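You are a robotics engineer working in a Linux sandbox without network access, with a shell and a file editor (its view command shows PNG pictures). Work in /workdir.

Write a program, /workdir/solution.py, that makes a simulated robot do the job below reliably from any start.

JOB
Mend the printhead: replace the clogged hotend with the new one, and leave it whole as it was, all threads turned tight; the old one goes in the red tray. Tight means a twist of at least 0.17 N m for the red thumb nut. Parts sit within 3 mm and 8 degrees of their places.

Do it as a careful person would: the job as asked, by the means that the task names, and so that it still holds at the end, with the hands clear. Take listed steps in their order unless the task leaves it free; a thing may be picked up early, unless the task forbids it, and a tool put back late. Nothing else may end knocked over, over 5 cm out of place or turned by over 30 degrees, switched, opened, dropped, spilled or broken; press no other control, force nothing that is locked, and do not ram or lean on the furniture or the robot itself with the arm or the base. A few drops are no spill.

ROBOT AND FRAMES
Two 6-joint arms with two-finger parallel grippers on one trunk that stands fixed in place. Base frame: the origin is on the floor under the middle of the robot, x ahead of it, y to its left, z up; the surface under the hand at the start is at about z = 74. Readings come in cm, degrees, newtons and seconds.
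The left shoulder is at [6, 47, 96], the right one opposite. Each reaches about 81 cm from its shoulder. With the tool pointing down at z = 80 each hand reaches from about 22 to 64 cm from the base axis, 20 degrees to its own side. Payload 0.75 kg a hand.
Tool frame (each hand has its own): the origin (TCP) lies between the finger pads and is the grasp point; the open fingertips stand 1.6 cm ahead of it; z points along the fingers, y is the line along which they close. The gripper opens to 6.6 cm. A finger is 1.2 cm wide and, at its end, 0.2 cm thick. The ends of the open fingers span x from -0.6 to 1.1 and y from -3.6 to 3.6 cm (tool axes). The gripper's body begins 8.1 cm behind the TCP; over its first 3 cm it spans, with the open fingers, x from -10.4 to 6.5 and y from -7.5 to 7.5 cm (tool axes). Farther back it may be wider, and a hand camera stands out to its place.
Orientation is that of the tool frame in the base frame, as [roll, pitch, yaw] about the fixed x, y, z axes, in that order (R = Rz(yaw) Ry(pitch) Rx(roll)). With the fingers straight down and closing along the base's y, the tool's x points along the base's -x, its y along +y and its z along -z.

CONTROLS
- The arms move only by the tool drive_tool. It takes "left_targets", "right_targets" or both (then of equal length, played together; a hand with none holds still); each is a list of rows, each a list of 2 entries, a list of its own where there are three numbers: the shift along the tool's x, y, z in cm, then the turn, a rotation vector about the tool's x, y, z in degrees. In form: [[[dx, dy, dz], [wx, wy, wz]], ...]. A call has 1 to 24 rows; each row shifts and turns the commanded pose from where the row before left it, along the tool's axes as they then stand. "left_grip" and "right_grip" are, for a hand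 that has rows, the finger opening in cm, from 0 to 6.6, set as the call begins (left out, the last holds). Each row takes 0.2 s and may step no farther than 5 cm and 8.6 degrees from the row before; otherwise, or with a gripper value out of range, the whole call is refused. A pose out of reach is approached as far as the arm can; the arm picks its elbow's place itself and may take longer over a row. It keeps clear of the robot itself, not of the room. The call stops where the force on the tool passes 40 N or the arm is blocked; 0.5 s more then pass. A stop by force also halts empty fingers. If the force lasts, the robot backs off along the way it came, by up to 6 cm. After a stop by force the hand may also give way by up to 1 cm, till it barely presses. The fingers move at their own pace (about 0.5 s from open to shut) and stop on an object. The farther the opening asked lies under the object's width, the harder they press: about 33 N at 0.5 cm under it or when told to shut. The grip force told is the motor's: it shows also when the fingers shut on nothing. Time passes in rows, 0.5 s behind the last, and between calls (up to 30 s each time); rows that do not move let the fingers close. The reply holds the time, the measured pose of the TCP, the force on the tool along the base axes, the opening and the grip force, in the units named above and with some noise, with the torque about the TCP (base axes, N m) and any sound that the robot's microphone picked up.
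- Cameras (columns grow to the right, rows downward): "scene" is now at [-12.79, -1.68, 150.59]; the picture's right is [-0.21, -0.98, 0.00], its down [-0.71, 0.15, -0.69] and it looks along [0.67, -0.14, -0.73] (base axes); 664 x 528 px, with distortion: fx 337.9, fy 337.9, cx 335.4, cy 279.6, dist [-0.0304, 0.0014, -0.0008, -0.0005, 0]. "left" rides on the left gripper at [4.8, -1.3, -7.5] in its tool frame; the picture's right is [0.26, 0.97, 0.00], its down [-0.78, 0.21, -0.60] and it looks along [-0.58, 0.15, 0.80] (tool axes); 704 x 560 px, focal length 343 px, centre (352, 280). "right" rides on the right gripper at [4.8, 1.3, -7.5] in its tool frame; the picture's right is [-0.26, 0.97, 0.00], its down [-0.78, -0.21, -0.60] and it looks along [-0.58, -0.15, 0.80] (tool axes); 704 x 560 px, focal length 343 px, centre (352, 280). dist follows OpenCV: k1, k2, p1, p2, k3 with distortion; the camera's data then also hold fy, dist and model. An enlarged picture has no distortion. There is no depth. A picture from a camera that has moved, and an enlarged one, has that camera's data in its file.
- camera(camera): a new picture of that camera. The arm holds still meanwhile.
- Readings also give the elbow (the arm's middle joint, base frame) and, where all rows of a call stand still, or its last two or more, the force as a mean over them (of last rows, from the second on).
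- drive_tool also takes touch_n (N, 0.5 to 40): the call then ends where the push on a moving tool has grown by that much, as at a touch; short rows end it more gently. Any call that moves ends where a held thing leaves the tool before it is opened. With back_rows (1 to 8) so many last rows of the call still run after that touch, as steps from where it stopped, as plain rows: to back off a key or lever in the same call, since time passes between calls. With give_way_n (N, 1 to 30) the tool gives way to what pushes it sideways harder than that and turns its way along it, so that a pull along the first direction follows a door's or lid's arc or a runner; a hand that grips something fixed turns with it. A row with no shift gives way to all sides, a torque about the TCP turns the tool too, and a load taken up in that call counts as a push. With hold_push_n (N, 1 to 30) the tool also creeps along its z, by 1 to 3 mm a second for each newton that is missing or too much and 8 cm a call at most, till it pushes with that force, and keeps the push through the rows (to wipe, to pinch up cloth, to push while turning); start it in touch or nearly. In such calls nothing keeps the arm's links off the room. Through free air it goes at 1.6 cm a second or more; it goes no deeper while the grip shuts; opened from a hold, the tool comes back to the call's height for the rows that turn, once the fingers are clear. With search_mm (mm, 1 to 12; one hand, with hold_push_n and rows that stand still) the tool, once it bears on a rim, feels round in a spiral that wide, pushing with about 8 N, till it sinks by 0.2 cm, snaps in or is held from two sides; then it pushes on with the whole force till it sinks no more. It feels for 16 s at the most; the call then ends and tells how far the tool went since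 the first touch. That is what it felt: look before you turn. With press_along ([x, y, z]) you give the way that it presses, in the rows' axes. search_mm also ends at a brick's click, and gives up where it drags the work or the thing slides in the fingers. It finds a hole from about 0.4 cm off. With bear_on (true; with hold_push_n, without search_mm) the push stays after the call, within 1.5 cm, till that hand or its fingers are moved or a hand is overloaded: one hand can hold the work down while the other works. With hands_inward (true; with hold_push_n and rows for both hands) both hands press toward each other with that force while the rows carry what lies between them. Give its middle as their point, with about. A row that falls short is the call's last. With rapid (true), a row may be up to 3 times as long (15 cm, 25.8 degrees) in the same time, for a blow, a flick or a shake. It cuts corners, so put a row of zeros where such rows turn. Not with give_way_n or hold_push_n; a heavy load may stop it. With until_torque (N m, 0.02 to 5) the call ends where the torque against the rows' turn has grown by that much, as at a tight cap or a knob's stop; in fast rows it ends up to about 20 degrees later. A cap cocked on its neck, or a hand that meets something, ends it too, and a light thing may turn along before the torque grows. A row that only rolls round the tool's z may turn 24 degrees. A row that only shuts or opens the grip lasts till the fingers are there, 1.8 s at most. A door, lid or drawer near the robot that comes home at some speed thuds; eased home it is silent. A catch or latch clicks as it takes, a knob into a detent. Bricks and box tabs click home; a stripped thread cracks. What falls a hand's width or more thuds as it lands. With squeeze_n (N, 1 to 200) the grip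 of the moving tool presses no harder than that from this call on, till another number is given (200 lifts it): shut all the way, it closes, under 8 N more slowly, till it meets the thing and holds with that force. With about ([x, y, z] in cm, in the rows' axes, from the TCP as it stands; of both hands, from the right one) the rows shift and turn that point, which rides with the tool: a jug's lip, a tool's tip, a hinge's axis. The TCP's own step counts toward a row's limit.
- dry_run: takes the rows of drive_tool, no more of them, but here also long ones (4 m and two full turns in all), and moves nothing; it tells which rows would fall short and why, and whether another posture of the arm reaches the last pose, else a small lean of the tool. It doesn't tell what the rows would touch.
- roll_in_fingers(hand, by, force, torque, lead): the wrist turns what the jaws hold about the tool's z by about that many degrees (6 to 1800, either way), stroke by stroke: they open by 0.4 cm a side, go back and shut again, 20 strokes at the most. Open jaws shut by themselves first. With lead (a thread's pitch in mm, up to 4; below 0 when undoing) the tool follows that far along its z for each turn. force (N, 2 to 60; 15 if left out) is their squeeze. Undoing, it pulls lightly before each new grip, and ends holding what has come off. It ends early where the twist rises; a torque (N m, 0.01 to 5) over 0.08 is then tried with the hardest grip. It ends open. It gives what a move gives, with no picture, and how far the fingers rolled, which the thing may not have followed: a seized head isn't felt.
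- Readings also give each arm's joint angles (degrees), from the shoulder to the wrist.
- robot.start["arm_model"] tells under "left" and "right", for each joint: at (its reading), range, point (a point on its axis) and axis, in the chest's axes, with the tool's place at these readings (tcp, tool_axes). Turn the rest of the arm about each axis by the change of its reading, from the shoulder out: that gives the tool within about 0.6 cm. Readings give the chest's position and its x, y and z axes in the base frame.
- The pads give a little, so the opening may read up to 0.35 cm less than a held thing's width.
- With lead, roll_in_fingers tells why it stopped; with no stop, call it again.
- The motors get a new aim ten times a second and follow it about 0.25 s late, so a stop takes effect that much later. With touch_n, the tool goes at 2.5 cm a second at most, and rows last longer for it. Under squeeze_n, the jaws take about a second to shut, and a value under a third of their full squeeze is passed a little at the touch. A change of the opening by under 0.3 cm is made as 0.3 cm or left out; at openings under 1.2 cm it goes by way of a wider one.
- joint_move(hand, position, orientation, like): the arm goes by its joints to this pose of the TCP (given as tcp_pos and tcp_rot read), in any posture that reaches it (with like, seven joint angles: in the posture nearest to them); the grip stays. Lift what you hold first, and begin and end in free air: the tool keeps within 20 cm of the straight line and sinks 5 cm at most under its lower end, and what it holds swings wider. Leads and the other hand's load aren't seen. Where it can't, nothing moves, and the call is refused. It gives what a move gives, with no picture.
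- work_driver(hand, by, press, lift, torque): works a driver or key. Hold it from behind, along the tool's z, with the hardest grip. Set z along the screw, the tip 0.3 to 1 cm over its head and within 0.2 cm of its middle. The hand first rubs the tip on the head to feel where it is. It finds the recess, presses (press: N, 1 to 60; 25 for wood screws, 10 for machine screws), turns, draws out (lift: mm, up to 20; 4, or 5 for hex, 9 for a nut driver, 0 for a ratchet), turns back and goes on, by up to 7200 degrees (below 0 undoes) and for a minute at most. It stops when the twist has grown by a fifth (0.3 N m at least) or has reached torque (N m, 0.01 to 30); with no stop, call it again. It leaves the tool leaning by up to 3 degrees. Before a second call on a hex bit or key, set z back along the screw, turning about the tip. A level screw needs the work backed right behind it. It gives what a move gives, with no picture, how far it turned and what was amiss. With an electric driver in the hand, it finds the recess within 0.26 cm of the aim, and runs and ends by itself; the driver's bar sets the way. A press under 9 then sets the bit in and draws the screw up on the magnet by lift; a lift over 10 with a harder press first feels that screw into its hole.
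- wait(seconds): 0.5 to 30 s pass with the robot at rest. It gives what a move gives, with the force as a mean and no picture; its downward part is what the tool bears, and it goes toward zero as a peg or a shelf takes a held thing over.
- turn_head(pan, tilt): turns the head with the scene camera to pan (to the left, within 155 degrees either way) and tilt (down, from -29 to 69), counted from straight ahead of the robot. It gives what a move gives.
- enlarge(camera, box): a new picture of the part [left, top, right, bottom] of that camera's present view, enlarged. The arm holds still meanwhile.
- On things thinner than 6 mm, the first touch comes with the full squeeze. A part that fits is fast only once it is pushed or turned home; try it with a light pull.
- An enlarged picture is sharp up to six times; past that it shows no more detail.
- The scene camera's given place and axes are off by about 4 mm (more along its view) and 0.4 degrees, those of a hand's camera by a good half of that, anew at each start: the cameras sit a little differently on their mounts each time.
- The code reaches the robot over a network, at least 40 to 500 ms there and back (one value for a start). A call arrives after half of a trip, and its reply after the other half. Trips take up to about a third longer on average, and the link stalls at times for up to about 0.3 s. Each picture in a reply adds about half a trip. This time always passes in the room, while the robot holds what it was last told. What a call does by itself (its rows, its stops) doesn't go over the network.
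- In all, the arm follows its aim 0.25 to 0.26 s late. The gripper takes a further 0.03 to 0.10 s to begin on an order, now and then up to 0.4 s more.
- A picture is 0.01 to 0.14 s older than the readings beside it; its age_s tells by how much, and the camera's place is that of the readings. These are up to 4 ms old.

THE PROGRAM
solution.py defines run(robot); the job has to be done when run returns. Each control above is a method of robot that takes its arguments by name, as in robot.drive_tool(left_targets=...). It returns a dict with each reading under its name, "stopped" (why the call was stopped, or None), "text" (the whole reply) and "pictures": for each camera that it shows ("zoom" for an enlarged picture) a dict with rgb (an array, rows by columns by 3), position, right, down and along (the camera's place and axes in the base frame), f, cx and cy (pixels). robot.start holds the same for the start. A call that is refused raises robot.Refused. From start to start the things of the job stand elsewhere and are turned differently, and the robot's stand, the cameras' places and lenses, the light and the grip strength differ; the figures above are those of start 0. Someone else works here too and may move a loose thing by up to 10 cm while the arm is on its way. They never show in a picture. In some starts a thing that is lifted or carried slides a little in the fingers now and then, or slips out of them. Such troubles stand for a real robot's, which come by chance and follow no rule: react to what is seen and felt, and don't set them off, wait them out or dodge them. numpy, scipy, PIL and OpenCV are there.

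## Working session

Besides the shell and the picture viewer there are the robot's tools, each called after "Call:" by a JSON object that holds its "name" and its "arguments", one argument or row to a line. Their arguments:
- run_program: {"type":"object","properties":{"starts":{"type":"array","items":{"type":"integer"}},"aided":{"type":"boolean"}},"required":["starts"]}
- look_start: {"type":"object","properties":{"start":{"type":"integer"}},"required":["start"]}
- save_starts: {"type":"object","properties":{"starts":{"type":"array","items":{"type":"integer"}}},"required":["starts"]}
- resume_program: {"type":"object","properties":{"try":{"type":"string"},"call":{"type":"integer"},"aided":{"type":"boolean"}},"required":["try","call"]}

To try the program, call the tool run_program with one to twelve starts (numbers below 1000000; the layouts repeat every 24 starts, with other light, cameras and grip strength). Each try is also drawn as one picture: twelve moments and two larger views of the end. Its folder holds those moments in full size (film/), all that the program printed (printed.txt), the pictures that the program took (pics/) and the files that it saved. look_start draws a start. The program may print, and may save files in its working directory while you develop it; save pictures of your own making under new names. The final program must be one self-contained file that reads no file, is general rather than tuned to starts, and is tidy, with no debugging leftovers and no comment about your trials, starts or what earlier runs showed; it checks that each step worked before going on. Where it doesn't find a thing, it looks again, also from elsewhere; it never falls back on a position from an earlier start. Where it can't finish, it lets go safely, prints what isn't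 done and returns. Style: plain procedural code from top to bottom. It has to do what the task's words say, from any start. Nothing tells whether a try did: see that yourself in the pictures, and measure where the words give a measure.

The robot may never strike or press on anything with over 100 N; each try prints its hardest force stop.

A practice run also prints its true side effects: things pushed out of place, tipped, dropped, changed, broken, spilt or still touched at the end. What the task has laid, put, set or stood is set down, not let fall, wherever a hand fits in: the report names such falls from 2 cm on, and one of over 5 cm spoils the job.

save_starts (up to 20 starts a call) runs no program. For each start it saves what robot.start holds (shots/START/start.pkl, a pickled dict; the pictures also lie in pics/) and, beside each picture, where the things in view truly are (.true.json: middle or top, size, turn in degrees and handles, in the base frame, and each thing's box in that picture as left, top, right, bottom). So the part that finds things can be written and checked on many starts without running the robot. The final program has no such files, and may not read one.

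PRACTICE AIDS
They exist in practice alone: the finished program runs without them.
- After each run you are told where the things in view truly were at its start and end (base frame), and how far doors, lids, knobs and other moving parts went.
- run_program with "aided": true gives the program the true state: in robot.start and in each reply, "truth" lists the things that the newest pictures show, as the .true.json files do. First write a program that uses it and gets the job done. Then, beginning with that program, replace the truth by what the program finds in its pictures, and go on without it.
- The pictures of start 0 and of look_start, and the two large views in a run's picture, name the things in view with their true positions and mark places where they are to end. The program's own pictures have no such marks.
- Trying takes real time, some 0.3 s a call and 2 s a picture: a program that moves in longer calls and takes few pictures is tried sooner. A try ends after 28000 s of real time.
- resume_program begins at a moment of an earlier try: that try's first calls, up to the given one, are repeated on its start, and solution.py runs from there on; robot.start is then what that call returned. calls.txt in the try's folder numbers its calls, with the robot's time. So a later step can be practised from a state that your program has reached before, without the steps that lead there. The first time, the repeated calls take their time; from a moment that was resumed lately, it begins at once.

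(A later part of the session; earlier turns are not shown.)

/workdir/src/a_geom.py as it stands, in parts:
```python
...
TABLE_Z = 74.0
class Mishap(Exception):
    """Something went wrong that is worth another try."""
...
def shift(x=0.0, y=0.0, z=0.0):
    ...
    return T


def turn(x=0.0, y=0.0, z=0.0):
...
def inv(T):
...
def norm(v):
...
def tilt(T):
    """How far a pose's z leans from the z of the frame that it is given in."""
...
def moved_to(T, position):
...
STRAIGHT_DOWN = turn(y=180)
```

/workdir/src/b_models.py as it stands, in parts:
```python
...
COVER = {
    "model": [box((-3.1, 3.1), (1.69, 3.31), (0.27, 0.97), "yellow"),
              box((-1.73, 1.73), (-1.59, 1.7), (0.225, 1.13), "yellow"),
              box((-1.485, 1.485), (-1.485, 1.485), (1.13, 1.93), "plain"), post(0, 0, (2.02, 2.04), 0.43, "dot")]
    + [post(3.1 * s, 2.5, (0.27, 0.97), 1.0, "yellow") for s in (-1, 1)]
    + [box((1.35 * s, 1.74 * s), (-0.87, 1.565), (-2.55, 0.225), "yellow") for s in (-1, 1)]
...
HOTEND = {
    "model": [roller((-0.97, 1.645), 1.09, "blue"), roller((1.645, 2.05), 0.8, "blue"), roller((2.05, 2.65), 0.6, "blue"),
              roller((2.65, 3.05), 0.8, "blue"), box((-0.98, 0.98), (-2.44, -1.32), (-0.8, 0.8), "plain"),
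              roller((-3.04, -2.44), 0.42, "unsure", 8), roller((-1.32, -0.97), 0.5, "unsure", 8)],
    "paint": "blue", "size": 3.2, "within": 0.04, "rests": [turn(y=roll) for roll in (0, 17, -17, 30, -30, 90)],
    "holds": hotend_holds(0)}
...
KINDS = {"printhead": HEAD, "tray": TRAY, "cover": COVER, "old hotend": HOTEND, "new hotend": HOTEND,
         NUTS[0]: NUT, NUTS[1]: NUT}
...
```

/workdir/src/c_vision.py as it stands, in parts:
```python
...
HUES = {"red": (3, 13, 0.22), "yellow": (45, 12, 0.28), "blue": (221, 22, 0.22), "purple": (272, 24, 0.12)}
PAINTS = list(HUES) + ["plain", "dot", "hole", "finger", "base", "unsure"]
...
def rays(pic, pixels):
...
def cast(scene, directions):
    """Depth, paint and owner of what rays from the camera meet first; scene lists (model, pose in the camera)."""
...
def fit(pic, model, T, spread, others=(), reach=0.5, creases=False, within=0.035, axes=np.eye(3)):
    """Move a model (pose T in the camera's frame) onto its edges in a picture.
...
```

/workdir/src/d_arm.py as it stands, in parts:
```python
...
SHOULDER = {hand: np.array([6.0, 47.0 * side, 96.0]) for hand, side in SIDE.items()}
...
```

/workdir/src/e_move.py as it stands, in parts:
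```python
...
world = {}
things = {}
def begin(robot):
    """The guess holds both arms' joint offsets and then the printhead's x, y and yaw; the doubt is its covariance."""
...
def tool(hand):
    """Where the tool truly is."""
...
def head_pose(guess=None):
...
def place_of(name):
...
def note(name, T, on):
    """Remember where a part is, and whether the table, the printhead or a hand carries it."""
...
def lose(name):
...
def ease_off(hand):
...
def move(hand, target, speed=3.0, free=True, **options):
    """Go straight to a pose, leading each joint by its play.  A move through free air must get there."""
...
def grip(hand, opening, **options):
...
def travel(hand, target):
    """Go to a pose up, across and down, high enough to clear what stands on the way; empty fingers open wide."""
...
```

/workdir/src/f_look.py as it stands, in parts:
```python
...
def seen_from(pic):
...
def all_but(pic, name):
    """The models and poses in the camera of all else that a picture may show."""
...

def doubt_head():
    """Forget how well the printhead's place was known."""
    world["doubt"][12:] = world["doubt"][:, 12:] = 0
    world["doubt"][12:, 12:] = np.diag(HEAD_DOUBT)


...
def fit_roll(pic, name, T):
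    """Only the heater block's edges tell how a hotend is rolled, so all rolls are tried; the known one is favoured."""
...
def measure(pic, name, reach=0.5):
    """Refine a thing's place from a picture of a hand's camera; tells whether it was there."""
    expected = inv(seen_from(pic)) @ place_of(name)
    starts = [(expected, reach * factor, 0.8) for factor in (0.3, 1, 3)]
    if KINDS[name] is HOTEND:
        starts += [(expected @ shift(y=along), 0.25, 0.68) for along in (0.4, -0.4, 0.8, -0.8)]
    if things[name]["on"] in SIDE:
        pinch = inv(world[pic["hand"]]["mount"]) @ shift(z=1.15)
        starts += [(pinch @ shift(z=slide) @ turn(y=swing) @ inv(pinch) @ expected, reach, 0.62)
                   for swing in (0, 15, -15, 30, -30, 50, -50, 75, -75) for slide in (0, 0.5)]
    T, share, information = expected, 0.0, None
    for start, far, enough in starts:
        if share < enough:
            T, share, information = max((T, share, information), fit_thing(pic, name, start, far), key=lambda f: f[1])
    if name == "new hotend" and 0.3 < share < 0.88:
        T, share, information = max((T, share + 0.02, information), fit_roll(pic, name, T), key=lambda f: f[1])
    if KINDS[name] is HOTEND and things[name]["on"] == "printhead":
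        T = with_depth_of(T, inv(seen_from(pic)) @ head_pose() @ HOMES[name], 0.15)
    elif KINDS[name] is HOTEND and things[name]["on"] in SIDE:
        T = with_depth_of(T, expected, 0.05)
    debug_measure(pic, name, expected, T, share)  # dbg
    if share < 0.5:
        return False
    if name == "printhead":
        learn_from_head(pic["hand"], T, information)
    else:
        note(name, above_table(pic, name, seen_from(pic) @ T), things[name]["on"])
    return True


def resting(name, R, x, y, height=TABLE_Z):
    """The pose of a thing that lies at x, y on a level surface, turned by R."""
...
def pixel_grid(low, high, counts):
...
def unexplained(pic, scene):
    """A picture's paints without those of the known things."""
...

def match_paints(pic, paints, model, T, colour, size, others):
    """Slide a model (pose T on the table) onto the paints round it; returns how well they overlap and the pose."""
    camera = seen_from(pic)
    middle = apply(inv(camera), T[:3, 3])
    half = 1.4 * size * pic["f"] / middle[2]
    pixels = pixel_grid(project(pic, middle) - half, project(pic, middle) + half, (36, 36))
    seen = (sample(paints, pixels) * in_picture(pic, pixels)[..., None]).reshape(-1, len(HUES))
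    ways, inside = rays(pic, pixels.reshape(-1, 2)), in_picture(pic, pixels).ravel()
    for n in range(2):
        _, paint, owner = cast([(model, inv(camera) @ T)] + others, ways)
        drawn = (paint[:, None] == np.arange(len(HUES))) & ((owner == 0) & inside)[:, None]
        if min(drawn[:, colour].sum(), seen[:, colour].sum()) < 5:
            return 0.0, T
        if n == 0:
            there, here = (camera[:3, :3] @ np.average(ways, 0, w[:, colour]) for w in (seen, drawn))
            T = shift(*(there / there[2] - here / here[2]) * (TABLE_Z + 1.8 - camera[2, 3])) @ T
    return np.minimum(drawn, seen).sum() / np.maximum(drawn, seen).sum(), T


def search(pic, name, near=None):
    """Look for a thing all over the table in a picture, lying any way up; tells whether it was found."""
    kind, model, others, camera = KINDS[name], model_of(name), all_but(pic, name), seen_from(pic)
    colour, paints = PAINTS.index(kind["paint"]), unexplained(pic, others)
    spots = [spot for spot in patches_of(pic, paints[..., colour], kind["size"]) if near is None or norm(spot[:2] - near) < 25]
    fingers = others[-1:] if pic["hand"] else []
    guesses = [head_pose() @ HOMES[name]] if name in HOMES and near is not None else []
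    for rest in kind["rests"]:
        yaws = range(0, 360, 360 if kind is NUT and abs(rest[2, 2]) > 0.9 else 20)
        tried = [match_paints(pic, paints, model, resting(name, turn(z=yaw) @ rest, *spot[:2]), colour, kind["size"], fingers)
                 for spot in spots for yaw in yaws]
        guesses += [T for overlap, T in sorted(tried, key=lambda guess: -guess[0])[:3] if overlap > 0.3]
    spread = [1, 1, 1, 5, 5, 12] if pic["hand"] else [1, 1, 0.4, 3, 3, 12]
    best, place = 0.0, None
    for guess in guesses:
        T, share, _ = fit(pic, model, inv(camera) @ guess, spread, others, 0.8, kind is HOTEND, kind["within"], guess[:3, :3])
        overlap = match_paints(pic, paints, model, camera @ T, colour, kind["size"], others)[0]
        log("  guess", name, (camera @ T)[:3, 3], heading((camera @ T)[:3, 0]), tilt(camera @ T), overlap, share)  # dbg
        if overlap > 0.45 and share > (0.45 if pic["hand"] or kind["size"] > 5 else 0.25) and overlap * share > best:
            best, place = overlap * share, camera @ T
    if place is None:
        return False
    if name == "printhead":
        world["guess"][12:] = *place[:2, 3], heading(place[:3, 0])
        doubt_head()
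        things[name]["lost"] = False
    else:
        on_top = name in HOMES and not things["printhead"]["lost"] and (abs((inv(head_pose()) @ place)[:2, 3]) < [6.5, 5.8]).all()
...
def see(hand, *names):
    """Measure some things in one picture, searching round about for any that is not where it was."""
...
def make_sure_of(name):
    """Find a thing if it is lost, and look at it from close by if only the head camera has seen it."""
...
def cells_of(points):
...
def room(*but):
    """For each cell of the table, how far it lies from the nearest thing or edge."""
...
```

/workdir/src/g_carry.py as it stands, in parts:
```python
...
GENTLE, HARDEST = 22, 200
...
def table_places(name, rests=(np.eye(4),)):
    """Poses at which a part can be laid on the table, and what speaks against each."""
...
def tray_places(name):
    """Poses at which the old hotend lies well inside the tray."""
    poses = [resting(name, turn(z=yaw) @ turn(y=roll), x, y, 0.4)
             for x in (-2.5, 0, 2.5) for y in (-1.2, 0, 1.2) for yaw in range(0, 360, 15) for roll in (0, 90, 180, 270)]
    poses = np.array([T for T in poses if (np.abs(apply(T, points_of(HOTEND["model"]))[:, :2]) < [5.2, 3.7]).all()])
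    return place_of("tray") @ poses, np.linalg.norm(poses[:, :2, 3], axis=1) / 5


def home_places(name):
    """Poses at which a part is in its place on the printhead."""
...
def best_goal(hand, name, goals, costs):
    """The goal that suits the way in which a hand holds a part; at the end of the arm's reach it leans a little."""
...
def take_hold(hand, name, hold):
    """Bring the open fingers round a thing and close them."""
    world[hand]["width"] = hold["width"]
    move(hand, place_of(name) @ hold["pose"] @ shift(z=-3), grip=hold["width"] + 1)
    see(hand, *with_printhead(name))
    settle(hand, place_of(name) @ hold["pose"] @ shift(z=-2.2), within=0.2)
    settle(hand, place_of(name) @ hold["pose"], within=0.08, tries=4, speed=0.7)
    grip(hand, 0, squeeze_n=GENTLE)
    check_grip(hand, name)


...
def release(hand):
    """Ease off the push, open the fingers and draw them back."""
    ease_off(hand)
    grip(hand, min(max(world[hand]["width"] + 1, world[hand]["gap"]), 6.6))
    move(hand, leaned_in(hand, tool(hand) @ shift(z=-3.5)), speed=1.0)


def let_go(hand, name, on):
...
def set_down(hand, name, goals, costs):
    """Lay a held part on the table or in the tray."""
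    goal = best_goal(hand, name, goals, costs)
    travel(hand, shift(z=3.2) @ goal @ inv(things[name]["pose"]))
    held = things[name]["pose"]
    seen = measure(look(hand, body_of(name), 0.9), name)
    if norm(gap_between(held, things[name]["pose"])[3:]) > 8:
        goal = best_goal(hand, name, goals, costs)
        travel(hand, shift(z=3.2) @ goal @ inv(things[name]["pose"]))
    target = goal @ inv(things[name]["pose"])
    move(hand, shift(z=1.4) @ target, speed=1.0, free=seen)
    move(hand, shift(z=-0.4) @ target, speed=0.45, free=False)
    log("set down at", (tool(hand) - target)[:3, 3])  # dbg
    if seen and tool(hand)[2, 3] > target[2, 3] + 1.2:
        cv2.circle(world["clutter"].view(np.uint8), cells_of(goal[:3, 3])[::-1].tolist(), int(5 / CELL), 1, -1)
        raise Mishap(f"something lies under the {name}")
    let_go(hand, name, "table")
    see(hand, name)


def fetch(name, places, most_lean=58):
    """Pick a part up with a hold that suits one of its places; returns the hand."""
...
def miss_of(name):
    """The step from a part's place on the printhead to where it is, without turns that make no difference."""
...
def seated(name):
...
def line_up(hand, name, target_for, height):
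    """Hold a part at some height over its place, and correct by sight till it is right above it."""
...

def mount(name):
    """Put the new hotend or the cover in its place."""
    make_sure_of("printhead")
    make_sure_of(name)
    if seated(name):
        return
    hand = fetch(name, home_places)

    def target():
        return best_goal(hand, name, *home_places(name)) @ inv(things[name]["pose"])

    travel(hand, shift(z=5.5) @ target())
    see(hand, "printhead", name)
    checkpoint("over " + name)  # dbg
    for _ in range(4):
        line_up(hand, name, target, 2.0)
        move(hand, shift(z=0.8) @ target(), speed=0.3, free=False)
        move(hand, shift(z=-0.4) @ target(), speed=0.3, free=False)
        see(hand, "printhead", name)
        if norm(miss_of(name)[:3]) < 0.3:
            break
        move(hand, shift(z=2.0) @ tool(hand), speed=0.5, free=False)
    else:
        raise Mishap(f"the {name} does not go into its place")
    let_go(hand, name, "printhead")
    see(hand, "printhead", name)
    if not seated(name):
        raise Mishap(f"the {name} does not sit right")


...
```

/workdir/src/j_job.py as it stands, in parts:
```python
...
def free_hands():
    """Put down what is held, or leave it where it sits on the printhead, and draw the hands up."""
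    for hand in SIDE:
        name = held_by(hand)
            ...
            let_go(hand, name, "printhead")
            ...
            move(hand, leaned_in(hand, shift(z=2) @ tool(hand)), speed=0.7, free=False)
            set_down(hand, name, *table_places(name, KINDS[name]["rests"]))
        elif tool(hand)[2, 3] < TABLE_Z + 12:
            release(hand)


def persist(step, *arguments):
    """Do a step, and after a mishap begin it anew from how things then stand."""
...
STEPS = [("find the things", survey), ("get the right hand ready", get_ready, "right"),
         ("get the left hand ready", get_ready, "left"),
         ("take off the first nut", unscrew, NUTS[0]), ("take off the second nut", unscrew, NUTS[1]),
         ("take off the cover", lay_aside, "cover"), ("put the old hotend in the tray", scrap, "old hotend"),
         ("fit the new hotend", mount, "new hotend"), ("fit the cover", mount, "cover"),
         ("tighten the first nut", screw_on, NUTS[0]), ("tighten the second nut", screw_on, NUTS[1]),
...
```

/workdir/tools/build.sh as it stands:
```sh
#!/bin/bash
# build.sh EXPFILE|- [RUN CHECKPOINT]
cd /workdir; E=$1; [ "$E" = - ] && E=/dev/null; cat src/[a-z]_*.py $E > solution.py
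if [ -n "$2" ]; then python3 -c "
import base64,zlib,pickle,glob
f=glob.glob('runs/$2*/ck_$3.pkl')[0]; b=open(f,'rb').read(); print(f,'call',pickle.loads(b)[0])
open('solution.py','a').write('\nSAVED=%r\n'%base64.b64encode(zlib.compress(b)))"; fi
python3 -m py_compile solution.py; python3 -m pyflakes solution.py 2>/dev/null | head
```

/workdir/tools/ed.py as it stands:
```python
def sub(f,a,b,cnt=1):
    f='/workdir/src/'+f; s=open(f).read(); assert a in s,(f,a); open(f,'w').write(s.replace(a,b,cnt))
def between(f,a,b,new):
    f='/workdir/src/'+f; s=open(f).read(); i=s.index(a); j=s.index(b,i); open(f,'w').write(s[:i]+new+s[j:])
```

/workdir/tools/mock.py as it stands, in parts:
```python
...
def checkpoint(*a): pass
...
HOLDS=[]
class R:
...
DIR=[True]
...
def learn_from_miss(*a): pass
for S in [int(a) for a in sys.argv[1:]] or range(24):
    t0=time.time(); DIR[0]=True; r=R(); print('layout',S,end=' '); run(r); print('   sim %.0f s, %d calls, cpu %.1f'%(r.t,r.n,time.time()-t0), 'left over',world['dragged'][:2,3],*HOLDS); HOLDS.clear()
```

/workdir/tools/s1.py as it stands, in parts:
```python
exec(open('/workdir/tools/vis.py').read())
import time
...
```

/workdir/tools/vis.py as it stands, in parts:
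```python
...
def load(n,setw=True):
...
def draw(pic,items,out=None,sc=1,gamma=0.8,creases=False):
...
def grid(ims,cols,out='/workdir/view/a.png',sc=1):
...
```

View /workdir/view/a.png

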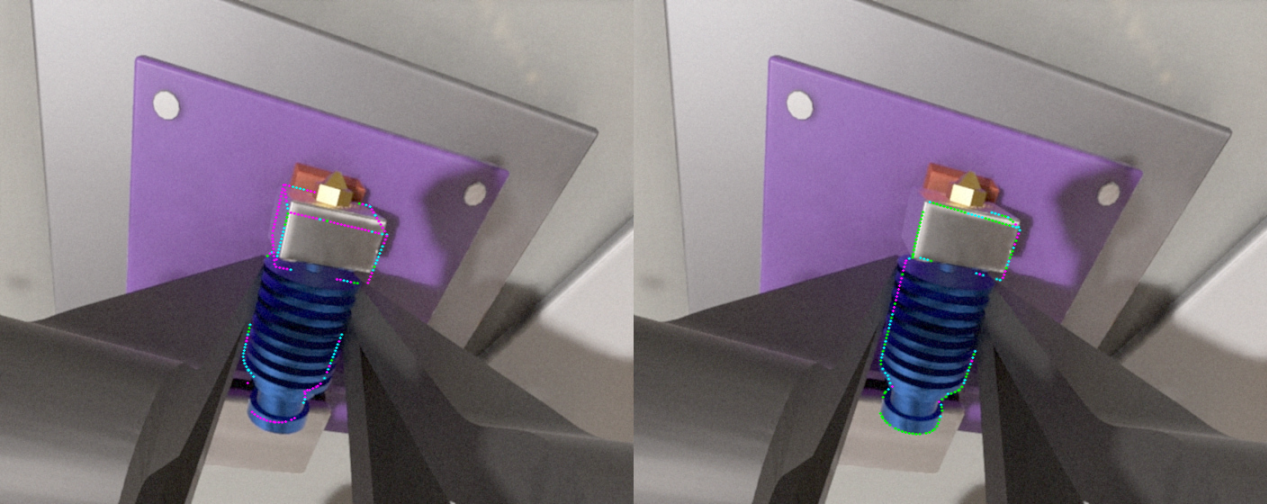

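```bash
cd /workdir && cat > /tmp/e.py <<'EOF'
exec(open('/workdir/tools/ed.py').read())
sub('f_look.py','''        T, share, information = max((T, share + 0.02, information), fit_roll(pic, name, T), key=lambda f: f[1])
''','''        rolled = fit_roll(pic, name, T)
        if rolled[1] > (share + 0.02 if things[name]["on"] == "table" else max(share + 0.1, 0.75)):
            T, share, information = rolled
''')
sub('f_look.py','''    colour, paints = PAINTS.index(kind["paint"]), unexplained(pic, others)
''','''    colour = PAINTS.index(kind["paint"])
    paints = unexplained(pic, others) * np.isin(list(HUES), [part["paint"] for part in model])
''')
sub('f_look.py','''        if overlap > 0.45 and share > (0.45 if pic["hand"] or kind["size"] > 5 else 0.25) and overlap * share > best:
''','''        likely = overlap > 0.45 and share > (0.45 if pic["hand"] or kind["size"] > 5 else 0.25)
        if (likely or (pic["hand"] and overlap > 0.25 and share > 0.7)) and overlap * share > best:
''')
sub('g_carry.py','''    grip(hand, 0, squeeze_n=GENTLE)
''','''    grip(hand, 0, squeeze_n=HARDEST if KINDS[name] is HOTEND else GENTLE)
''')
sub('g_carry.py','''    """Ease off the push, open the fingers and draw them back."""
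    ease_off(hand)
''','''    """Open the fingers and draw them back."""
''')
sub('h_drag.py','''    doubt_head()
    release(hand)''','''    doubt_head()
    ease_off(hand)
    release(hand)''')
sub('g_carry.py','''    move(hand, shift(z=1.4) @ target, speed=1.0, free=seen)
    move(hand, shift(z=-0.4) @ target, speed=0.45, free=False)
''','''    move(hand, shift(z=1.4) @ target, speed=1.0, free=seen)
    for height in (0.3, -0.4):
        move(hand, shift(z=height) @ target, speed=0.45, free=False)
        if tool(hand)[2, 3] > target[2, 3] + height + 0.45:
            break
''')
between('g_carry.py','def mount(name):','    let_go(hand, name, "printhead")','''def lower_onto(hand, target):
    """Go down to a pose in short steps that press only lightly where they are held up, and steer toward it meanwhile."""
    lead, held_up = np.zeros(2), 0
    while held_up < 6:
        height = tool(hand)[2, 3] - target[2, 3]
        feel = 0.12 * (held_up > 1) * (-1) ** held_up * head_pose()[:2, 1]
        move(hand, shift(*lead + feel, max(height - 0.5, -0.4)) @ target, speed=0.3, free=False)
        if height < 0.25:
            break
        lead = np.clip(lead + 0.5 * ((target - tool(hand))[:2, 3] + feel), -0.3, 0.3)
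        held_up += tool(hand)[2, 3] - target[2, 3] > height - 0.15


def mount(name):
    """Put the new hotend or the cover in its place."""
    make_sure_of("printhead")
    make_sure_of(name)
    if seated(name):
        return
    hand = fetch(name, home_places)

    def target():
        return best_goal(hand, name, *home_places(name)) @ inv(things[name]["pose"])

    travel(hand, shift(z=5.5) @ target())
    see(hand, "printhead", name)
    checkpoint("over " + name)  # dbg
    for _ in range(4):
        line_up(hand, name, target, 2.0 if name == "cover" else 1.6)
        lower_onto(hand, target())
        see(hand, "printhead", name)
        if norm(miss_of(name)[:3]) < 0.3:
            break
        move(hand, shift(z=2.0) @ tool(hand), speed=0.5, free=False)
    else:
        raise Mishap(f"the {name} does not go into its place")
''')
sub('j_job.py','''            set_down(hand, name, *table_places(name, KINDS[name]["rests"]))
        elif tool(hand)[2, 3] < TABLE_Z + 12:
''','''            goals, costs = table_places(name, KINDS[name]["rests"])
            anyhow, prices = table_places(name, [STRAIGHT_DOWN @ moved_to(things[name]["pose"], 0)])
            set_down(hand, name, np.r_[goals, anyhow], np.r_[costs, prices + 8])
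        elif tool(hand)[2, 3] < TABLE_Z + 12:
            ease_off(hand)
''')
EOF
python3 /tmp/e.py; tools/build.sh -
cat > tools/ckpic.py <<'EOF'
# ckpic.py RUN pNNN STEPCK : make ck_pNNN.pkl from the state saved with a picture
import sys,pickle,re,glob
run=glob.glob('/workdir/runs/%s*'%sys.argv[1])[0]; p=sys.argv[2]
d=pickle.load(open('%s/%s.pkl'%(run,p),'rb')); _,_,w,_=pickle.load(open('%s/ck_%s.pkl'%(run,sys.argv[3]),'rb'))
n=int([l for l in open(run+'/log.txt') if '[%s]'%p in l][0].split()[0])
pickle.dump((n,int(p[1:]),dict(d['world'],clutter=w['clutter'],done=w['done']),d['things']),open('%s/ck_%s.pkl'%(run,p),'wb')); print(n)
EOF
cat > /tmp/t1.py <<'EOF'
exec(open('/workdir/tools/vis.py').read())
import time
for n,name in (('021_start3/p036','cover'),('021_start3/p037','cover'),('021_start3/p038','cover'),('021_start3/p039','cover'),('019_start3/p053','cover'),('019_start3/p055','cover'),('019_start8/p045','new hotend'),('019_start8/p046','new hotend'),('020_start0/p047','old hotend'),('020_start0/p048','old hotend'),('020_start0/p049','old hotend')):
    d,pic=load(n)
    for t in things.values(): t.setdefault('rough',False)
    last=place_of(name)[:2,3]; lose(name); t0=time.time()
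    L=log; log=lambda *a:None
    ok=search(pic,name,last)
    if ok and pic['hand']: m=measure(pic,name)
    else: m=None
    log=L
    print(n,pic['hand'],ok,m,place_of(name)[:3,3],'tilt %.0f'%tilt(place_of(name)),'%.1fs'%(time.time()-t0), [ (t['name'],t.get('centre'),t.get('tilt')) for t in (d['truth'] or []) if t['name'].endswith(name.replace('old','clogged')) ])
EOF
python3 /tmp/t1.py; python3 tools/s1.py;  grep -E "^ +27[5-7] " runs/020_start0/log.txt | grep -v guess | cut -c1-200
```

```text
021_start3/p036 left False None [54.26 12.93 76.49] tilt 0 3.1s [('fan cover', [57.1, 12.0, 75.8], 56)]
021_start3/p037 left True True [56.55 11.86 76.67] tilt 56 1.8s [('fan cover', [57.1, 12.0, 75.8], 56)]
021_start3/p038 None True None [56.5  12.88 76.75] tilt 55 0.9s [('fan cover', [57.1, 12.0, 75.8], 56)]
021_start3/p039 left False None [56.5  12.88 76.75] tilt 55 2.2s [('fan cover', [57.1, 12.0, 75.8], 56)]
019_start3/p053 None True None [23.82 21.   76.48] tilt 152 0.7s [('fan cover', [23.2, 20.4, 76.3], 153)]
019_start3/p055 left True True [24.06 20.29 76.42] tilt 151 1.7s [('fan cover', [23.2, 20.4, 76.3], 153)]
019_start8/p045 None True None [39.62 23.54 75.16] tilt 30 0.3s [('new hotend', [38.6, 22.5, 75.7], 98)]
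019_start8/p046 left True True [38.94 22.52 75.57] tilt 81 1.2s [('new hotend', [38.6, 22.5, 75.7], 98)]
020_start0/p047 left True True [ 40.47 -13.2   75.07] tilt 85 0.8s [('clogged hotend', [40.5, -12.6, 75.5], 19)]
020_start0/p048 None True None [ 40.86 -13.52  75.08] tilt 0 0.3s [('clogged hotend', [40.5, -12.6, 75.5], 19)]
020_start0/p049 right True True [ 40.47 -12.87  75.51] tilt 24 0.8s [('clogged hotend', [40.5, -12.6, 75.5], 19)]
0  | prin True [ 0.36 -0.69] 0 t0 | tray True [ 0.07 -0.76] -0 t0 | new  True [ 0.66 -0.32] 0 t30 0.8s
2  | prin True [ 0.75 -0.29] 0 t0 | tray True [ 0.78 -0.35] 179 t0 | new  True [0.98 0.2 ] 0 t0 0.6s
5  | prin True [-0.22 -0.24] -1 t0 | tray True [-0.5   0.01] -2 t0 | new  True [ 0.37 -0.09] -3 t30 0.6s
8  | prin True [0.35 0.8 ] -0 t0 | tray True [0.15 0.66] 0 t0 | new  True [1.01 1.03] 3 t30 0.6s
9  | prin True [-0.18 -0.6 ] 1 t0 | tray True [-0.29 -0.53] -1 t0 | new  True [ 0.26 -0.68] 90 t90 0.6s
11  | prin True [0.06 0.19] -1 t0 | tray True [0.11 0.41] -179 t0 | new  True [0.54 0.49] 1 t30 0.7s
12  | prin True [ 0.28 -0.09] -1 t0 | tray True [0.28 0.24] 1 t0 | new  True [0.7  0.18] 9 t0 0.6s
13  | prin True [-0.55  0.13] 0 t0 | tray True [-0.58  0.37] -180 t0 | new  True [-0.24  0.31] -1 t30 0.6s
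15  | prin True [0.14 1.22] 0 t0 | tray True [0.2  1.21] 178 t0 | new  True [0.49 1.39] 3 t17 0.6s
20  | prin True [0.12 0.12] -0 t0 | tray True [0.14 0.16] 179 t0 | new  True [0.35 0.28] -7 t17 0.5s
22  | prin True [-0.1   0.11] -0 t0 | tray True [-0.29  0.25] -1 t0 | new  True [0.29 0.2 ] 1 t17 0.6s
23  | prin True [-0.9   0.36] 1 t0 | tray True [-0.93  0.3 ] 178 t0 | new  True [-0.52  0.24] 2 t30 0.6s
 275  540.9 [p068]
 275  540.9    measure cover table 0.97 innov [-0.05  0.12  0.01  0.15  0.39  0.43] [44.57 35.2  77.35]
 276  543.2   l 3 {'left_grip': 4.470000000000001} pos [44.45 35.07 81.16] spin -13 F [1.6, 0.2, 2.9] Tz 0.08 gap 4.48 0N  
 276  543.2      off [ 0.04 -0.15  0.33  0.04  0.58 -0.01]  play [0.17 0.99 0.36 0.15 0.15 0.14] sag [-0.28 -0.03 -0.09  0.97  0.17 -0.63]
 277  543.2 [p069]
 277  543.2    measure cover table 0.05 innov [ 0.01  0.31 -0.05  1.42  1.65 -0.35] [44.84 35.04 77.3 ]
 277  543.2    measure cover table 0.92 innov [ 0.   -0.    0.    0.01  0.02  0.03] [44.33 40.57 77.25]
 277  543.2 MISHAP the cover is not where it was Traceback (most recent call last):
```

```bash
cd /workdir && cat > /tmp/t6.py <<'EOF'
exec(open('/workdir/tools/vis.py').read())
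name='cover'
d,pic=load('021_start3/p037'); lose(name); L=log; log=lambda *a:None; search(pic,name,place_of(name)[:2,3]); P=place_of(name); log=L
d,pic=load('021_start3/p039'); lose(name)
T,s,_=fit(pic,COVER['model'],inv(seen_from(pic))@P,[1]*3+[5]*3,all_but(pic,name),0.5)
print(s,match_paints(pic,pic['paint']*[0,1,0,0],COVER['model'],seen_from(pic)@T,1,4.5,all_but(pic,name))[0])
px=pixel_grid((0,0),(703,559),(704,560)); _,paint,_=cast([(COVER['model'],T)],rays(pic,px.reshape(-1,2)))
im=np.dstack([0*pic['paint'][...,1],(paint.reshape(560,704)==1)*160,pic['paint'][...,1]*255]).astype(np.uint8)
grid([draw(pic,[(COVER['model'],T,all_but(pic,name))]),im],2,sc=0.9)
EOF
python3 /tmp/t6.py
```

```text
0.6897810218978102 0.3785570150821762
```

View /workdir/view/a.png

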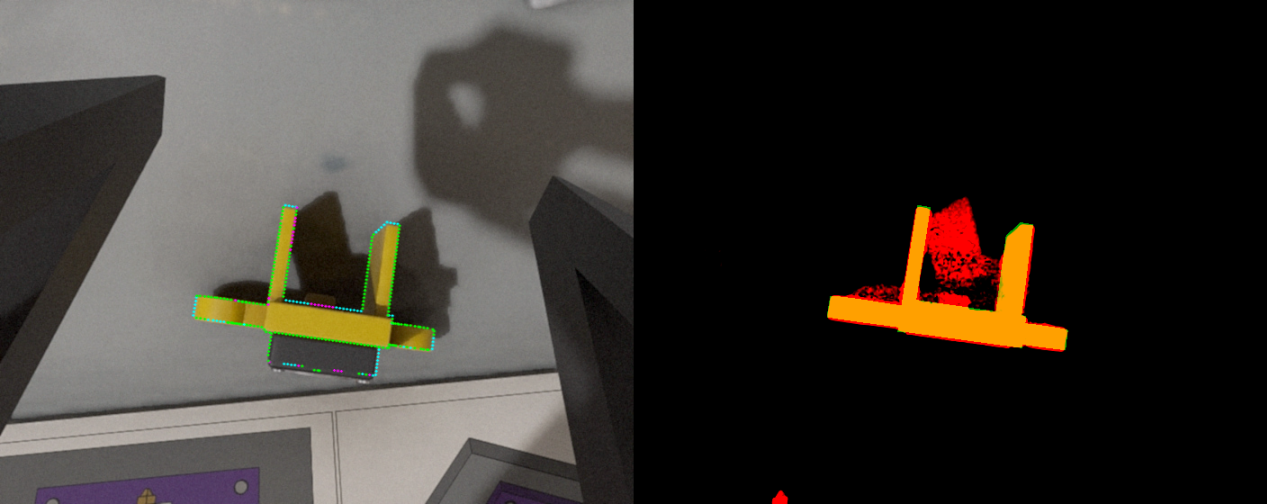

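```bash
cd /workdir && cat > /tmp/e.py <<'EOF'
exec(open('/workdir/tools/ed.py').read())
sub('f_look.py','def match_paints(pic, paints, model, T, colour, size, others):','def match_paints(pic, paints, model, T, colour, size, others, slides=1):')
sub('f_look.py','''    for n in range(2):
        _, paint, owner = cast''','''    for n in range(slides + 1):
        _, paint, owner = cast''')
sub('f_look.py','''        if n == 0:
            there''','''        if n < slides:
            there''')
sub('f_look.py','''colour, kind["size"], others)[0]''','''colour, kind["size"], others, 0)[0]''')
sub('f_look.py','''(likely or (pic["hand"] and overlap > 0.25 and share > 0.7))''','''(likely or (pic["hand"] and overlap > 0.3 and share > 0.65))''')
EOF
python3 /tmp/e.py; tools/build.sh -; python3 /tmp/t1.py; python3 tools/s1.py; python3 tools/ckpic.py 021_start3 p036 step5
```

```text
021_start3/p036 left True True [56.64 11.83 76.75] tilt 56 3.2s [('fan cover', [57.1, 12.0, 75.8], 56)]
021_start3/p037 left True True [56.55 11.86 76.67] tilt 56 1.8s [('fan cover', [57.1, 12.0, 75.8], 56)]
021_start3/p038 None True None [56.5  12.88 76.75] tilt 55 0.8s [('fan cover', [57.1, 12.0, 75.8], 56)]
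021_start3/p039 left True True [56.58 11.89 76.67] tilt 55 2.1s [('fan cover', [57.1, 12.0, 75.8], 56)]
019_start3/p053 None True None [23.82 21.   76.48] tilt 152 0.7s [('fan cover', [23.2, 20.4, 76.3], 153)]
019_start3/p055 left True True [24.06 20.29 76.42] tilt 151 1.5s [('fan cover', [23.2, 20.4, 76.3], 153)]
019_start8/p045 None True None [39.62 23.54 75.16] tilt 30 0.2s [('new hotend', [38.6, 22.5, 75.7], 98)]
019_start8/p046 left True True [38.94 22.52 75.57] tilt 81 1.1s [('new hotend', [38.6, 22.5, 75.7], 98)]
020_start0/p047 left True True [ 40.47 -13.2   75.07] tilt 85 0.7s [('clogged hotend', [40.5, -12.6, 75.5], 19)]
020_start0/p048 None True None [ 40.86 -13.52  75.08] tilt 0 0.3s [('clogged hotend', [40.5, -12.6, 75.5], 19)]
020_start0/p049 right True True [ 40.47 -12.87  75.51] tilt 24 0.7s [('clogged hotend', [40.5, -12.6, 75.5], 19)]
0  | prin True [ 0.36 -0.69] 0 t0 | tray True [ 0.07 -0.76] -0 t0 | new  True [ 0.66 -0.32] 0 t30 0.7s
2  | prin True [ 0.75 -0.29] 0 t0 | tray True [ 0.78 -0.35] 179 t0 | new  True [0.98 0.2 ] 0 t0 0.5s
5  | prin True [-0.22 -0.24] -1 t0 | tray True [-0.5   0.01] -2 t0 | new  True [ 0.37 -0.09] -3 t30 0.5s
8  | prin True [0.35 0.8 ] -0 t0 | tray True [0.15 0.66] 0 t0 | new  True [1.01 1.03] 3 t30 0.5s
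9  | prin True [-0.18 -0.6 ] 1 t0 | tray True [-0.29 -0.53] -1 t0 | new  True [ 0.26 -0.68] 90 t90 0.5s
11  | prin True [0.06 0.19] -1 t0 | tray True [0.11 0.41] -179 t0 | new  True [0.54 0.49] 1 t30 0.7s
12  | prin True [ 0.28 -0.09] -1 t0 | tray True [0.28 0.24] 1 t0 | new  True [0.7  0.18] 9 t0 0.5s
13  | prin True [-0.55  0.13] 0 t0 | tray True [-0.58  0.37] -180 t0 | new  True [-0.24  0.31] -1 t30 0.6s
15  | prin True [0.14 1.22] 0 t0 | tray True [0.2  1.21] 178 t0 | new  True [0.49 1.39] 3 t17 0.5s
20  | prin True [0.12 0.12] -0 t0 | tray True [0.14 0.16] 179 t0 | new  True [0.35 0.28] -7 t17 0.5s
22  | prin True [-0.1   0.11] -0 t0 | tray True [-0.29  0.25] -1 t0 | new  True [0.29 0.2 ] 1 t17 0.5s
23  | prin True [-0.9   0.36] 1 t0 | tray True [-0.93  0.3 ] 178 t0 | new  True [-0.52  0.24] 2 t30 0.6s
156
```

```bash
cd /workdir && cat > tools/mock2.py <<'EOF'
# planner test: parts lying any way up anywhere
src=open('/workdir/tools/mock.py').read(); exec(src[:src.index('for S in [int(a)')])
import io,contextlib,copy
rng=np.random.default_rng(int(os.environ.get('SEED',0)))
def debug_begin(r): return r,0
_l=log
def log(*a):
    if a[0]=='hold': HOLDS.append('%s%.1f:%.0f/%.0f t%.0f'%(a[2][0],a[3],a[6],a[7],a[11]))
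    if a[0] in('short','refused'): HOLDS.append(a[0])
    if a[0]=='MISHAP': HOLDS.append('!'+str(a[1]))
for name,upto in (('cover',8),('new hotend',7),('old hotend',6),('first nut',9)):
  if len(sys.argv)>1 and name not in sys.argv[1:]: continue
  for k,rest in enumerate(KINDS[name]['rests']):
    for rep in range(3):
        S=int(rng.integers(24)); DIR[0]=True; r=R(); begin(r)
        with contextlib.redirect_stdout(io.StringIO()):
            for _,step,*a in STEPS[:upto]: persist(step,*a)
        HOLDS.clear(); free=room(name)
        while True:
            xy=head_pose()[:2,3]+rng.uniform(-1,1,2)*[16,25]
            c=cells_of(xy)
            if 0<c[0]<free.shape[0] and free[c[0],c[1]]>KINDS[name]['size'] and xy[0]>world['edge']+2: break
        note(name,resting(name,turn(z=rng.uniform(0,360))@rest,*xy),'table'); t0=time.time()
        try:
            with contextlib.redirect_stdout(io.StringIO()):
                def find(n): things[n]['lost']=False
                persist(*STEPS[upto][1:])
            res='ok'
        except GiveUp as e: res='FAIL'
        print(name,k,'L%d'%S,xy.round(0),'r%.0f'%min(norm(xy-s[:2]) for s in SHOULDER.values()),res,'%.0fs'%(time.time()-t0),*HOLDS[:7],flush=True)
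EOF
(python3 tools/mock2.py > /tmp/mock2.txt 2>&1 &); tools/build.sh - 021_start3 p036
```

```text
runs/021_start3/ck_p036.pkl call 156
```

Call:
{"name": "resume_program", "arguments": {
  "try": "021_start3",
  "call": 156,
  "aided": true
}}

```text
start 3: the program ran to its end; ended at 692 s after 326 calls; force stops 0; side effects: none; picture: runs/022_start3/film.png
truly, at the start (base frame, cm): printhead middle [37.6, 6.3, 77.1], turned -123.0 degrees; new hotend middle [43.4, 37.4, 75.7], turned -107.0 degrees; fan cover middle [37.5, 6.4, 78.1], turned -123.0 degrees; red thumb nut middle [40.5, 8.1, 80.6], turned -123.0 degrees; red thumb nut middle [37.1, 2.9, 80.6], turned -123.0 degrees; clogged hotend middle [36.8, 6.8, 77.4], turned -123.0 degrees; red tray top [47.8, -14.5, 74.4], turned -101.0 degrees; spares board middle [43.4, 36.4, 75.1], turned -96.0 degrees; red tray middle [47.8, -14.5, 75.2], turned -101.0 degrees; printhead leaflet middle [73.0, 14.7, 87.3], turned -104.0 degrees
truly, at the end (base frame, cm): printhead middle [37.2, 6.6, 77.1], turned -124.0 degrees; new hotend middle [36.4, 7.2, 77.4], turned -125.0 degrees; fan cover middle [37.1, 6.7, 78.1], turned -124.0 degrees; red thumb nut middle [40.1, 8.4, 80.6], turned 37.0 degrees; red thumb nut middle [36.7, 3.3, 80.6], turned 59.0 degrees; clogged hotend middle [48.1, -14.4, 75.5], turned -176.0 degrees; red tray top [47.8, -14.5, 74.4], turned -101.0 degrees; spares board middle [43.4, 36.4, 75.1], turned -96.0 degrees; orange t-shirt middle [61.1, -52.2, 77.6], its own corners (two of the hem, then the upper outer ends) [[61.5, -60.1, 74.5], [60.7, -52.9, 74.5], [70.9, -47.3, 74.5], [53.4, -57.7, 74.5]], the middle of its top edge [63.3, -43.8, 74.9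], 21% lying open; red tray middle [47.8, -14.5, 75.2], turned -101.0 degrees; laundry bin middle [62.0, -52.5, 78.2], turned 0.0 degrees
The printhead is mended.
```

```bash
cd /workdir && cat > tools/sum.sh <<'EOF'
#!/bin/bash
for r in "$@"; do echo "== $r"; grep -E "^ *[0-9]+ +[0-9.]+ (== checkpoint step|MISHAP|GIVEUP|hold|drag|pull|twists|bears|set down|clear of|head jumped)" /workdir/runs/$r/log.txt | sed -e 's/  */ /g' -e 's/Traceback.*//' -e 's/== checkpoint//' | cut -c1-120; done
EOF
chmod +x tools/sum.sh; tools/sum.sh 022_start3; cat /tmp/mock2.txt
```

```text
== 022_start3
 156 261.6  step6 cpu 1 take off the cover
 160 269.4 hold old hotend right 2.10 5.20 lean 18.00 1.00 [36.5 -9.5 75.09] tilt 0.00 17.00
 177 294.1 set down at [-0.02 0.18 -0.15]
 180 297.7 hold old hotend right 2.10 1.09 lean 7.92 9.00 [ 47.4 -15.06 75.49] tilt 16.92 0.00
 200 318.7 set down at [ 0.01 0.18 -0.24]
 203 322.3  step7 cpu 5 put the old hotend in the tray
 207 330.5 hold new hotend left 2.10 0.02 lean 0.24 0.63 [36.77 6.55 77.4 ] tilt 0.67 0.00
 237 366.9  step8 cpu 9 fit the new hotend
 237 366.9 hold cover left 3.47 0.95 lean 8.28 8.00 [36.64 6.66 78.4 ] tilt 0.44 0.00
 240 370.6 hold cover left 3.47 17.32 lean 15.26 17.00 [44. 38. 76.74] tilt 56.74 55.00
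 261 401.3 set down at [ 0.49 -0.05 0.52]
 264 404.0 hold cover left 3.47 11.13 lean 31.79 24.00 [36.64 6.66 78.4 ] tilt 55.79 0.00
 293 438.8  step9 cpu 17 fit the cover
 293 438.8 hold first nut left 2.25 0.01 lean 0.00 0.00 [40.51 7.87 80.55] tilt 0.00 0.00
 316 464.0 bears at [-0. -0.06 0.43 -0.18 0.02 0. ]
 318 468.9 pull 0.00
 323 475.7 head jumped [-0.14 -0.2 0.03 0.01 -0.04 1.6 ]
 392 564.6 twists [ 0.03 -0.02 0.06 0.28]
 395 567.3  step10 cpu 20 tighten the first nut
 395 567.3 hold second nut left 2.25 0.32 lean 0.00 0.00 [37.23 2.9 80.55] tilt 0.00 0.00
 424 598.7 bears at [ 0.05 0.04 0.67 0.02 -0.19 0. ]
 426 603.8 pull 0.15
 427 605.4 pull 0.40
 432 612.6 head jumped [ 0.13 -0.35 -0.02 0.03 0.24 -2.83]
 471 680.6 twists [-0.03 0.04 0.02 0.32]
 474 683.1  step11 cpu 23 tighten the second nut
 474 683.1  step12 cpu 23 put the printhead back
 482 691.5  step13 cpu 24 check the tray
cover 0 L20 [ 34. -10.] r47 ok 0s l3.0:24/24 t0
cover 0 L15 [ 28. -14.] r39 ok 0s r3.5:0/0 t0
cover 0 L21 [60.  9.] r66 ok 0s l3.5:32/32 t0
cover 1 L19 [58. -9.] r64 ok 2s r3.5:27/27 t55 r3.5:23/32 t0 r3.0:42/42 t0
cover 1 L23 [29. -5.] r48 ok 0s r3.5:23/32 t0
cover 1 L22 [53. -6.] r62 ok 0s r3.5:23/32 t0
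cover 2 L13 [44. 13.] r51 ok 0s l3.5:50/42 t0
cover 2 L23 [29. -5.] r48 ok 0s l3.5:50/42 t0
cover 2 L13 [27. 19.] r35 ok 0s r3.5:40/52 t0
cover 3 L13 [44. 14.] r51 ok 1s l3.5:30/30 t92 r3.5:40/52 t0
cover 3 L6 [53.  0.] r67 ok 3s r3.5:36/36 t152 r3.5:30/30 t92 r3.5:10/27 t55 l3.5:31/24 t0
cover 3 L3 [53.  6.] r62 ok 4s l3.5:20/20 t152 r3.5:30/30 t92 r3.5:20/17 t55 l3.5:31/24 t0
cover 4 L12 [40. -5.] r54 ok 3s r3.5:18/10 t152 r3.5:50/47 t55 l3.5:31/24 t0
cover 4 L21 [53.  0.] r66 ok 3s l3.5:28/28 t180 r3.5:48/40 t92 l3.5:50/42 t0
cover 4 L23 [30.  9.] r45 ok 1s l3.5:48/40 t92 l3.5:50/42 t0
cover 5 L20 [50.  1.] r64 FAIL 38s r0.7:22/26 t76 r0.7:14/14 t76 r0.7:14/14 t76 r0.7:14/14 t76 r0.7:14/14 t76 r0.7:14/14 t76 r0.7:14/14 t76
cover 5 L20 [34. -5.] r51 ok 1s r3.5:3/16 t76 l3.5:52/24 t0
cover 5 L19 [59. -7.] r66 FAIL 17s !no hand can take the cover to its place !no hand can take the cover to its place !no hand can take the cover to its place !no hand can take the cover to its place !no hand can take the cover to its place !no hand can take the cover to its place
cover 6 L0 [50. 32.] r47 ok 0s l3.5:52/24 t0
cover 6 L19 [ 58. -10.] r64 ok 2s r0.7:26/26 t76 r3.5:52/24 t0 r3.0:42/42 t0
cover 6 L22 [53.  0.] r66 ok 2s l0.7:23/23 t76 l3.5:52/24 t0 l3.0:16/16 t0
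cover 7 L7 [51. -5.] r61 ok 0s l3.0:50/42 t0
cover 7 L12 [37. -6.] r52 ok 1s r3.0:38/12 t50 l3.0:26/24 t0
cover 7 L12 [42. -6.] r55 ok 0s r0.7:15/43 t50 l3.0:26/24 t0
cover 8 L22 [ 56. -10.] r62 ok 0s r3.0:44/52 t0
cover 8 L21 [59. -1.] r71 ok 0s r3.0:50/42 t0
cover 8 L9 [60. 23.] r59 ok 0s l3.0:38/12 t50 l3.0:26/24 t0
cover 9 L11 [33. -9.] r47 ok 0s l3.0:26/24 t0
cover 9 L1 [30. 11.] r43 ok 0s l3.5:52/16 t0
cover 9 L10 [34. -2.] r53 ok 0s l3.0:2/52 t0
cover 10 L23 [27.  4.] r48 ok 0s r3.0:2/52 t0
cover 10 L10 [37. 30.] r36 ok 0s l3.5:50/0 t0
cover 10 L14 [ 30. -29.] r30 ok 0s r3.0:42/8 t0
new hotend 0 L21 [52. -2.] r64 ok 1s r2.1:20/8 t17 l2.1:12/11 t0
new hotend 0 L1 [30. 16.] r40 ok 0s l2.1:0/0 t0
new hotend 0 L17 [31. 15.] r41 ok 0s l2.1:0/0 t0
new hotend 1 L5 [35. 29.] r34 ok 0s l2.1:8/9 t0
new hotend 1 L21 [ 60. -10.] r66 ok 1s r2.1:23/16 t0 l2.1:12/12 t0
new hotend 1 L8 [ 31. -15.] r41 ok 0s r2.1:9/8 t0
new hotend 2 L11 [50.  0.] r64 ok 1s r2.1:19/8 t0 l2.1:0/0 t0
new hotend 2 L0 [31. 23.] r35 ok 0s l2.1:9/8 t0
new hotend 2 L17 [51. -0.] r65 ok 0s r2.1:31/15 t0
new hotend 3 L20 [53.  5.] r63 ok 1s l2.1:18/18 t30 l2.1:12/18 t0
new hotend 3 L5 [36. 33.] r33 ok 0s l2.1:12/18 t0
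new hotend 3 L20 [34. -8.] r48 ok 2s r2.1:9/4 t17 l2.1:9/8 t0
new hotend 4 L13 [46. -4.] r59 ok 0s r2.1:12/18 t0
new hotend 4 L17 [29. 13.] r41 ok 0s r2.1:21/9 t0
new hotend 4 L9 [ 35. -14.] r44 ok 0s r2.1:0/30 t0
new hotend 5 L14 [ 30. -17.] r38 ok 1s r2.1:30/30 t30 r2.1:21/9 t0
new hotend 5 L19 [33. 22.] r36 ok 1s l2.1:30/30 t30 l2.1:12/18 t0
new hotend 5 L5 [40. -6.] r53 ok 1s r2.1:31/31 t30 l2.1:21/9 t0
old hotend 0 L7 [56.  0.] r68 ok 2s l2.1:31/8 t30 l2.1:18/18 t0
old hotend 0 L2 [58. 24.] r57 FAIL 74s l2.1:9/8 t17 l2.1:9/4 t30 l2.1:0/0 t30 l2.1:0/0 t30 l2.1:0/0 t30 l2.1:0/0 t30 l2.1:0/0 t30
old hotend 0 L2 [33. -6.] r49 ok 0s r2.1:0/0 t0
old hotend 1 L16 [54. -6.] r63 ok 0s r2.1:25/26 t0
old hotend 1 L0 [48. -4.] r60 ok 0s r2.1:9/8 t0
old hotend 1 L11 [27.  3.] r49 ok 0s r2.1:8/9 t0
old hotend 2 L18 [32.  8.] r47 ok 0s r2.1:12/11 t0
old hotend 2 L0 [41. 30.] r39 ok 0s l2.1:36/32 t0
old hotend 2 L0 [57. -3.] r68 ok 0s r2.1:30/24 t0
old hotend 3 L0 [ 53. -13.] r58 ok 0s r2.1:21/9 t0
old hotend 3 L4 [28. 11.] r42 ok 0s r2.1:31/8 t0
old hotend 3 L5 [54.  3.] r65 ok 1s r2.1:32/32 t30 r2.1:21/9 t0
old hotend 4 L13 [28. 20.] r35 ok 2s l2.1:0/13 t17 r2.1:9/8 t0
old hotend 4 L21 [56. 15.] r60 ok 1s l2.1:8/15 t17 r2.1:12/11 t0
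old hotend 4 L12 [ 45. -10.] r54 ok 2s r2.1:9/4 t17 r2.1:8/9 t0
old hotend 5 L14 [40.  9.] r51 ok 0s r2.1:24/24 t90
old hotend 5 L6 [55.  3.] r65 FAIL 32s !no hand can take the old hotend to its place !no hand can take the old hotend to its place !no hand can take the old hotend to its place !no hand can take the old hotend to its place !no hand can take the old hotend to its place !no hand can take the old hotend to its place
old hotend 5 L4 [31.  7.] r47 ok 0s r2.1:9/9 t90
first nut 0 L6 [ 30. -11.] r44 ok 1s r2.2:0/0 t0 l2.2:0/0 t0
first nut 0 L22 [40.  2.] r56 ok 1s r2.2:8/8 t0 r2.2:0/0 t0
first nut 0 L8 [36. 10.] r47 ok 0s l2.2:0/0 t0
first nut 1 L22 [51.  3.] r63 ok 1s l2.2:28/28 t72 r2.2:40/32 t0 short short r2.2:0/0 t0
first nut 1 L19 [51.  2.] r64 ok 0s l2.2:20/52 t0 l2.2:0/0 t0
first nut 1 L5 [52.  5.] r62 FAIL 11s !no hand can take the first nut to its place !no hand can take the first nut to its place !no hand can take the first nut to its place !no hand can take the first nut to its place !no hand can take the first nut to its place !no hand can take the first nut to its place
first nut 2 L22 [ 50. -17.] r53 FAIL 12s !no hand can take the first nut to its place !no hand can take the first nut to its place !no hand can take the first nut to its place !no hand can take the first nut to its place !no hand can take the first nut to its place !no hand can take the first nut to its place
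first nut 2 L0 [54. 18.] r56 ok 2s l2.2:8/10 t72 l2.2:0/0 t72 l2.2:40/32 t0 l2.2:0/0 t0
first nut 2 L16 [ 42. -17.] r47 FAIL 2s !no hand can take the first nut to its place !no hand can take the first nut to its place !no hand can take the first nut to its place !no hand can take the first nut to its place !no hand can take the first nut to its place !no hand can take the first nut to its place
first nut 3 L13 [34. 18.] r40 ok 3s l2.2:38/52 t90 l2.2:38/52 t0 l2.2:0/0 t0
first nut 3 L20 [ 30. -14.] r41 FAIL 151s r2.2:8/8 t180 r2.2:8/8 t180 r2.2:8/8 t180 r2.2:8/8 t180 r2.2:8/8 t180 r2.2:8/8 t180 r2.2:8/8 t180
first nut 3 L15 [38. 14.] r46 ok 9s l2.2:8/8 t180 l2.2:8/8 t180 l2.2:8/8 t180 l2.2:38/52 t90 r2.2:58/32 t0 l2.2:0/0 t0
```

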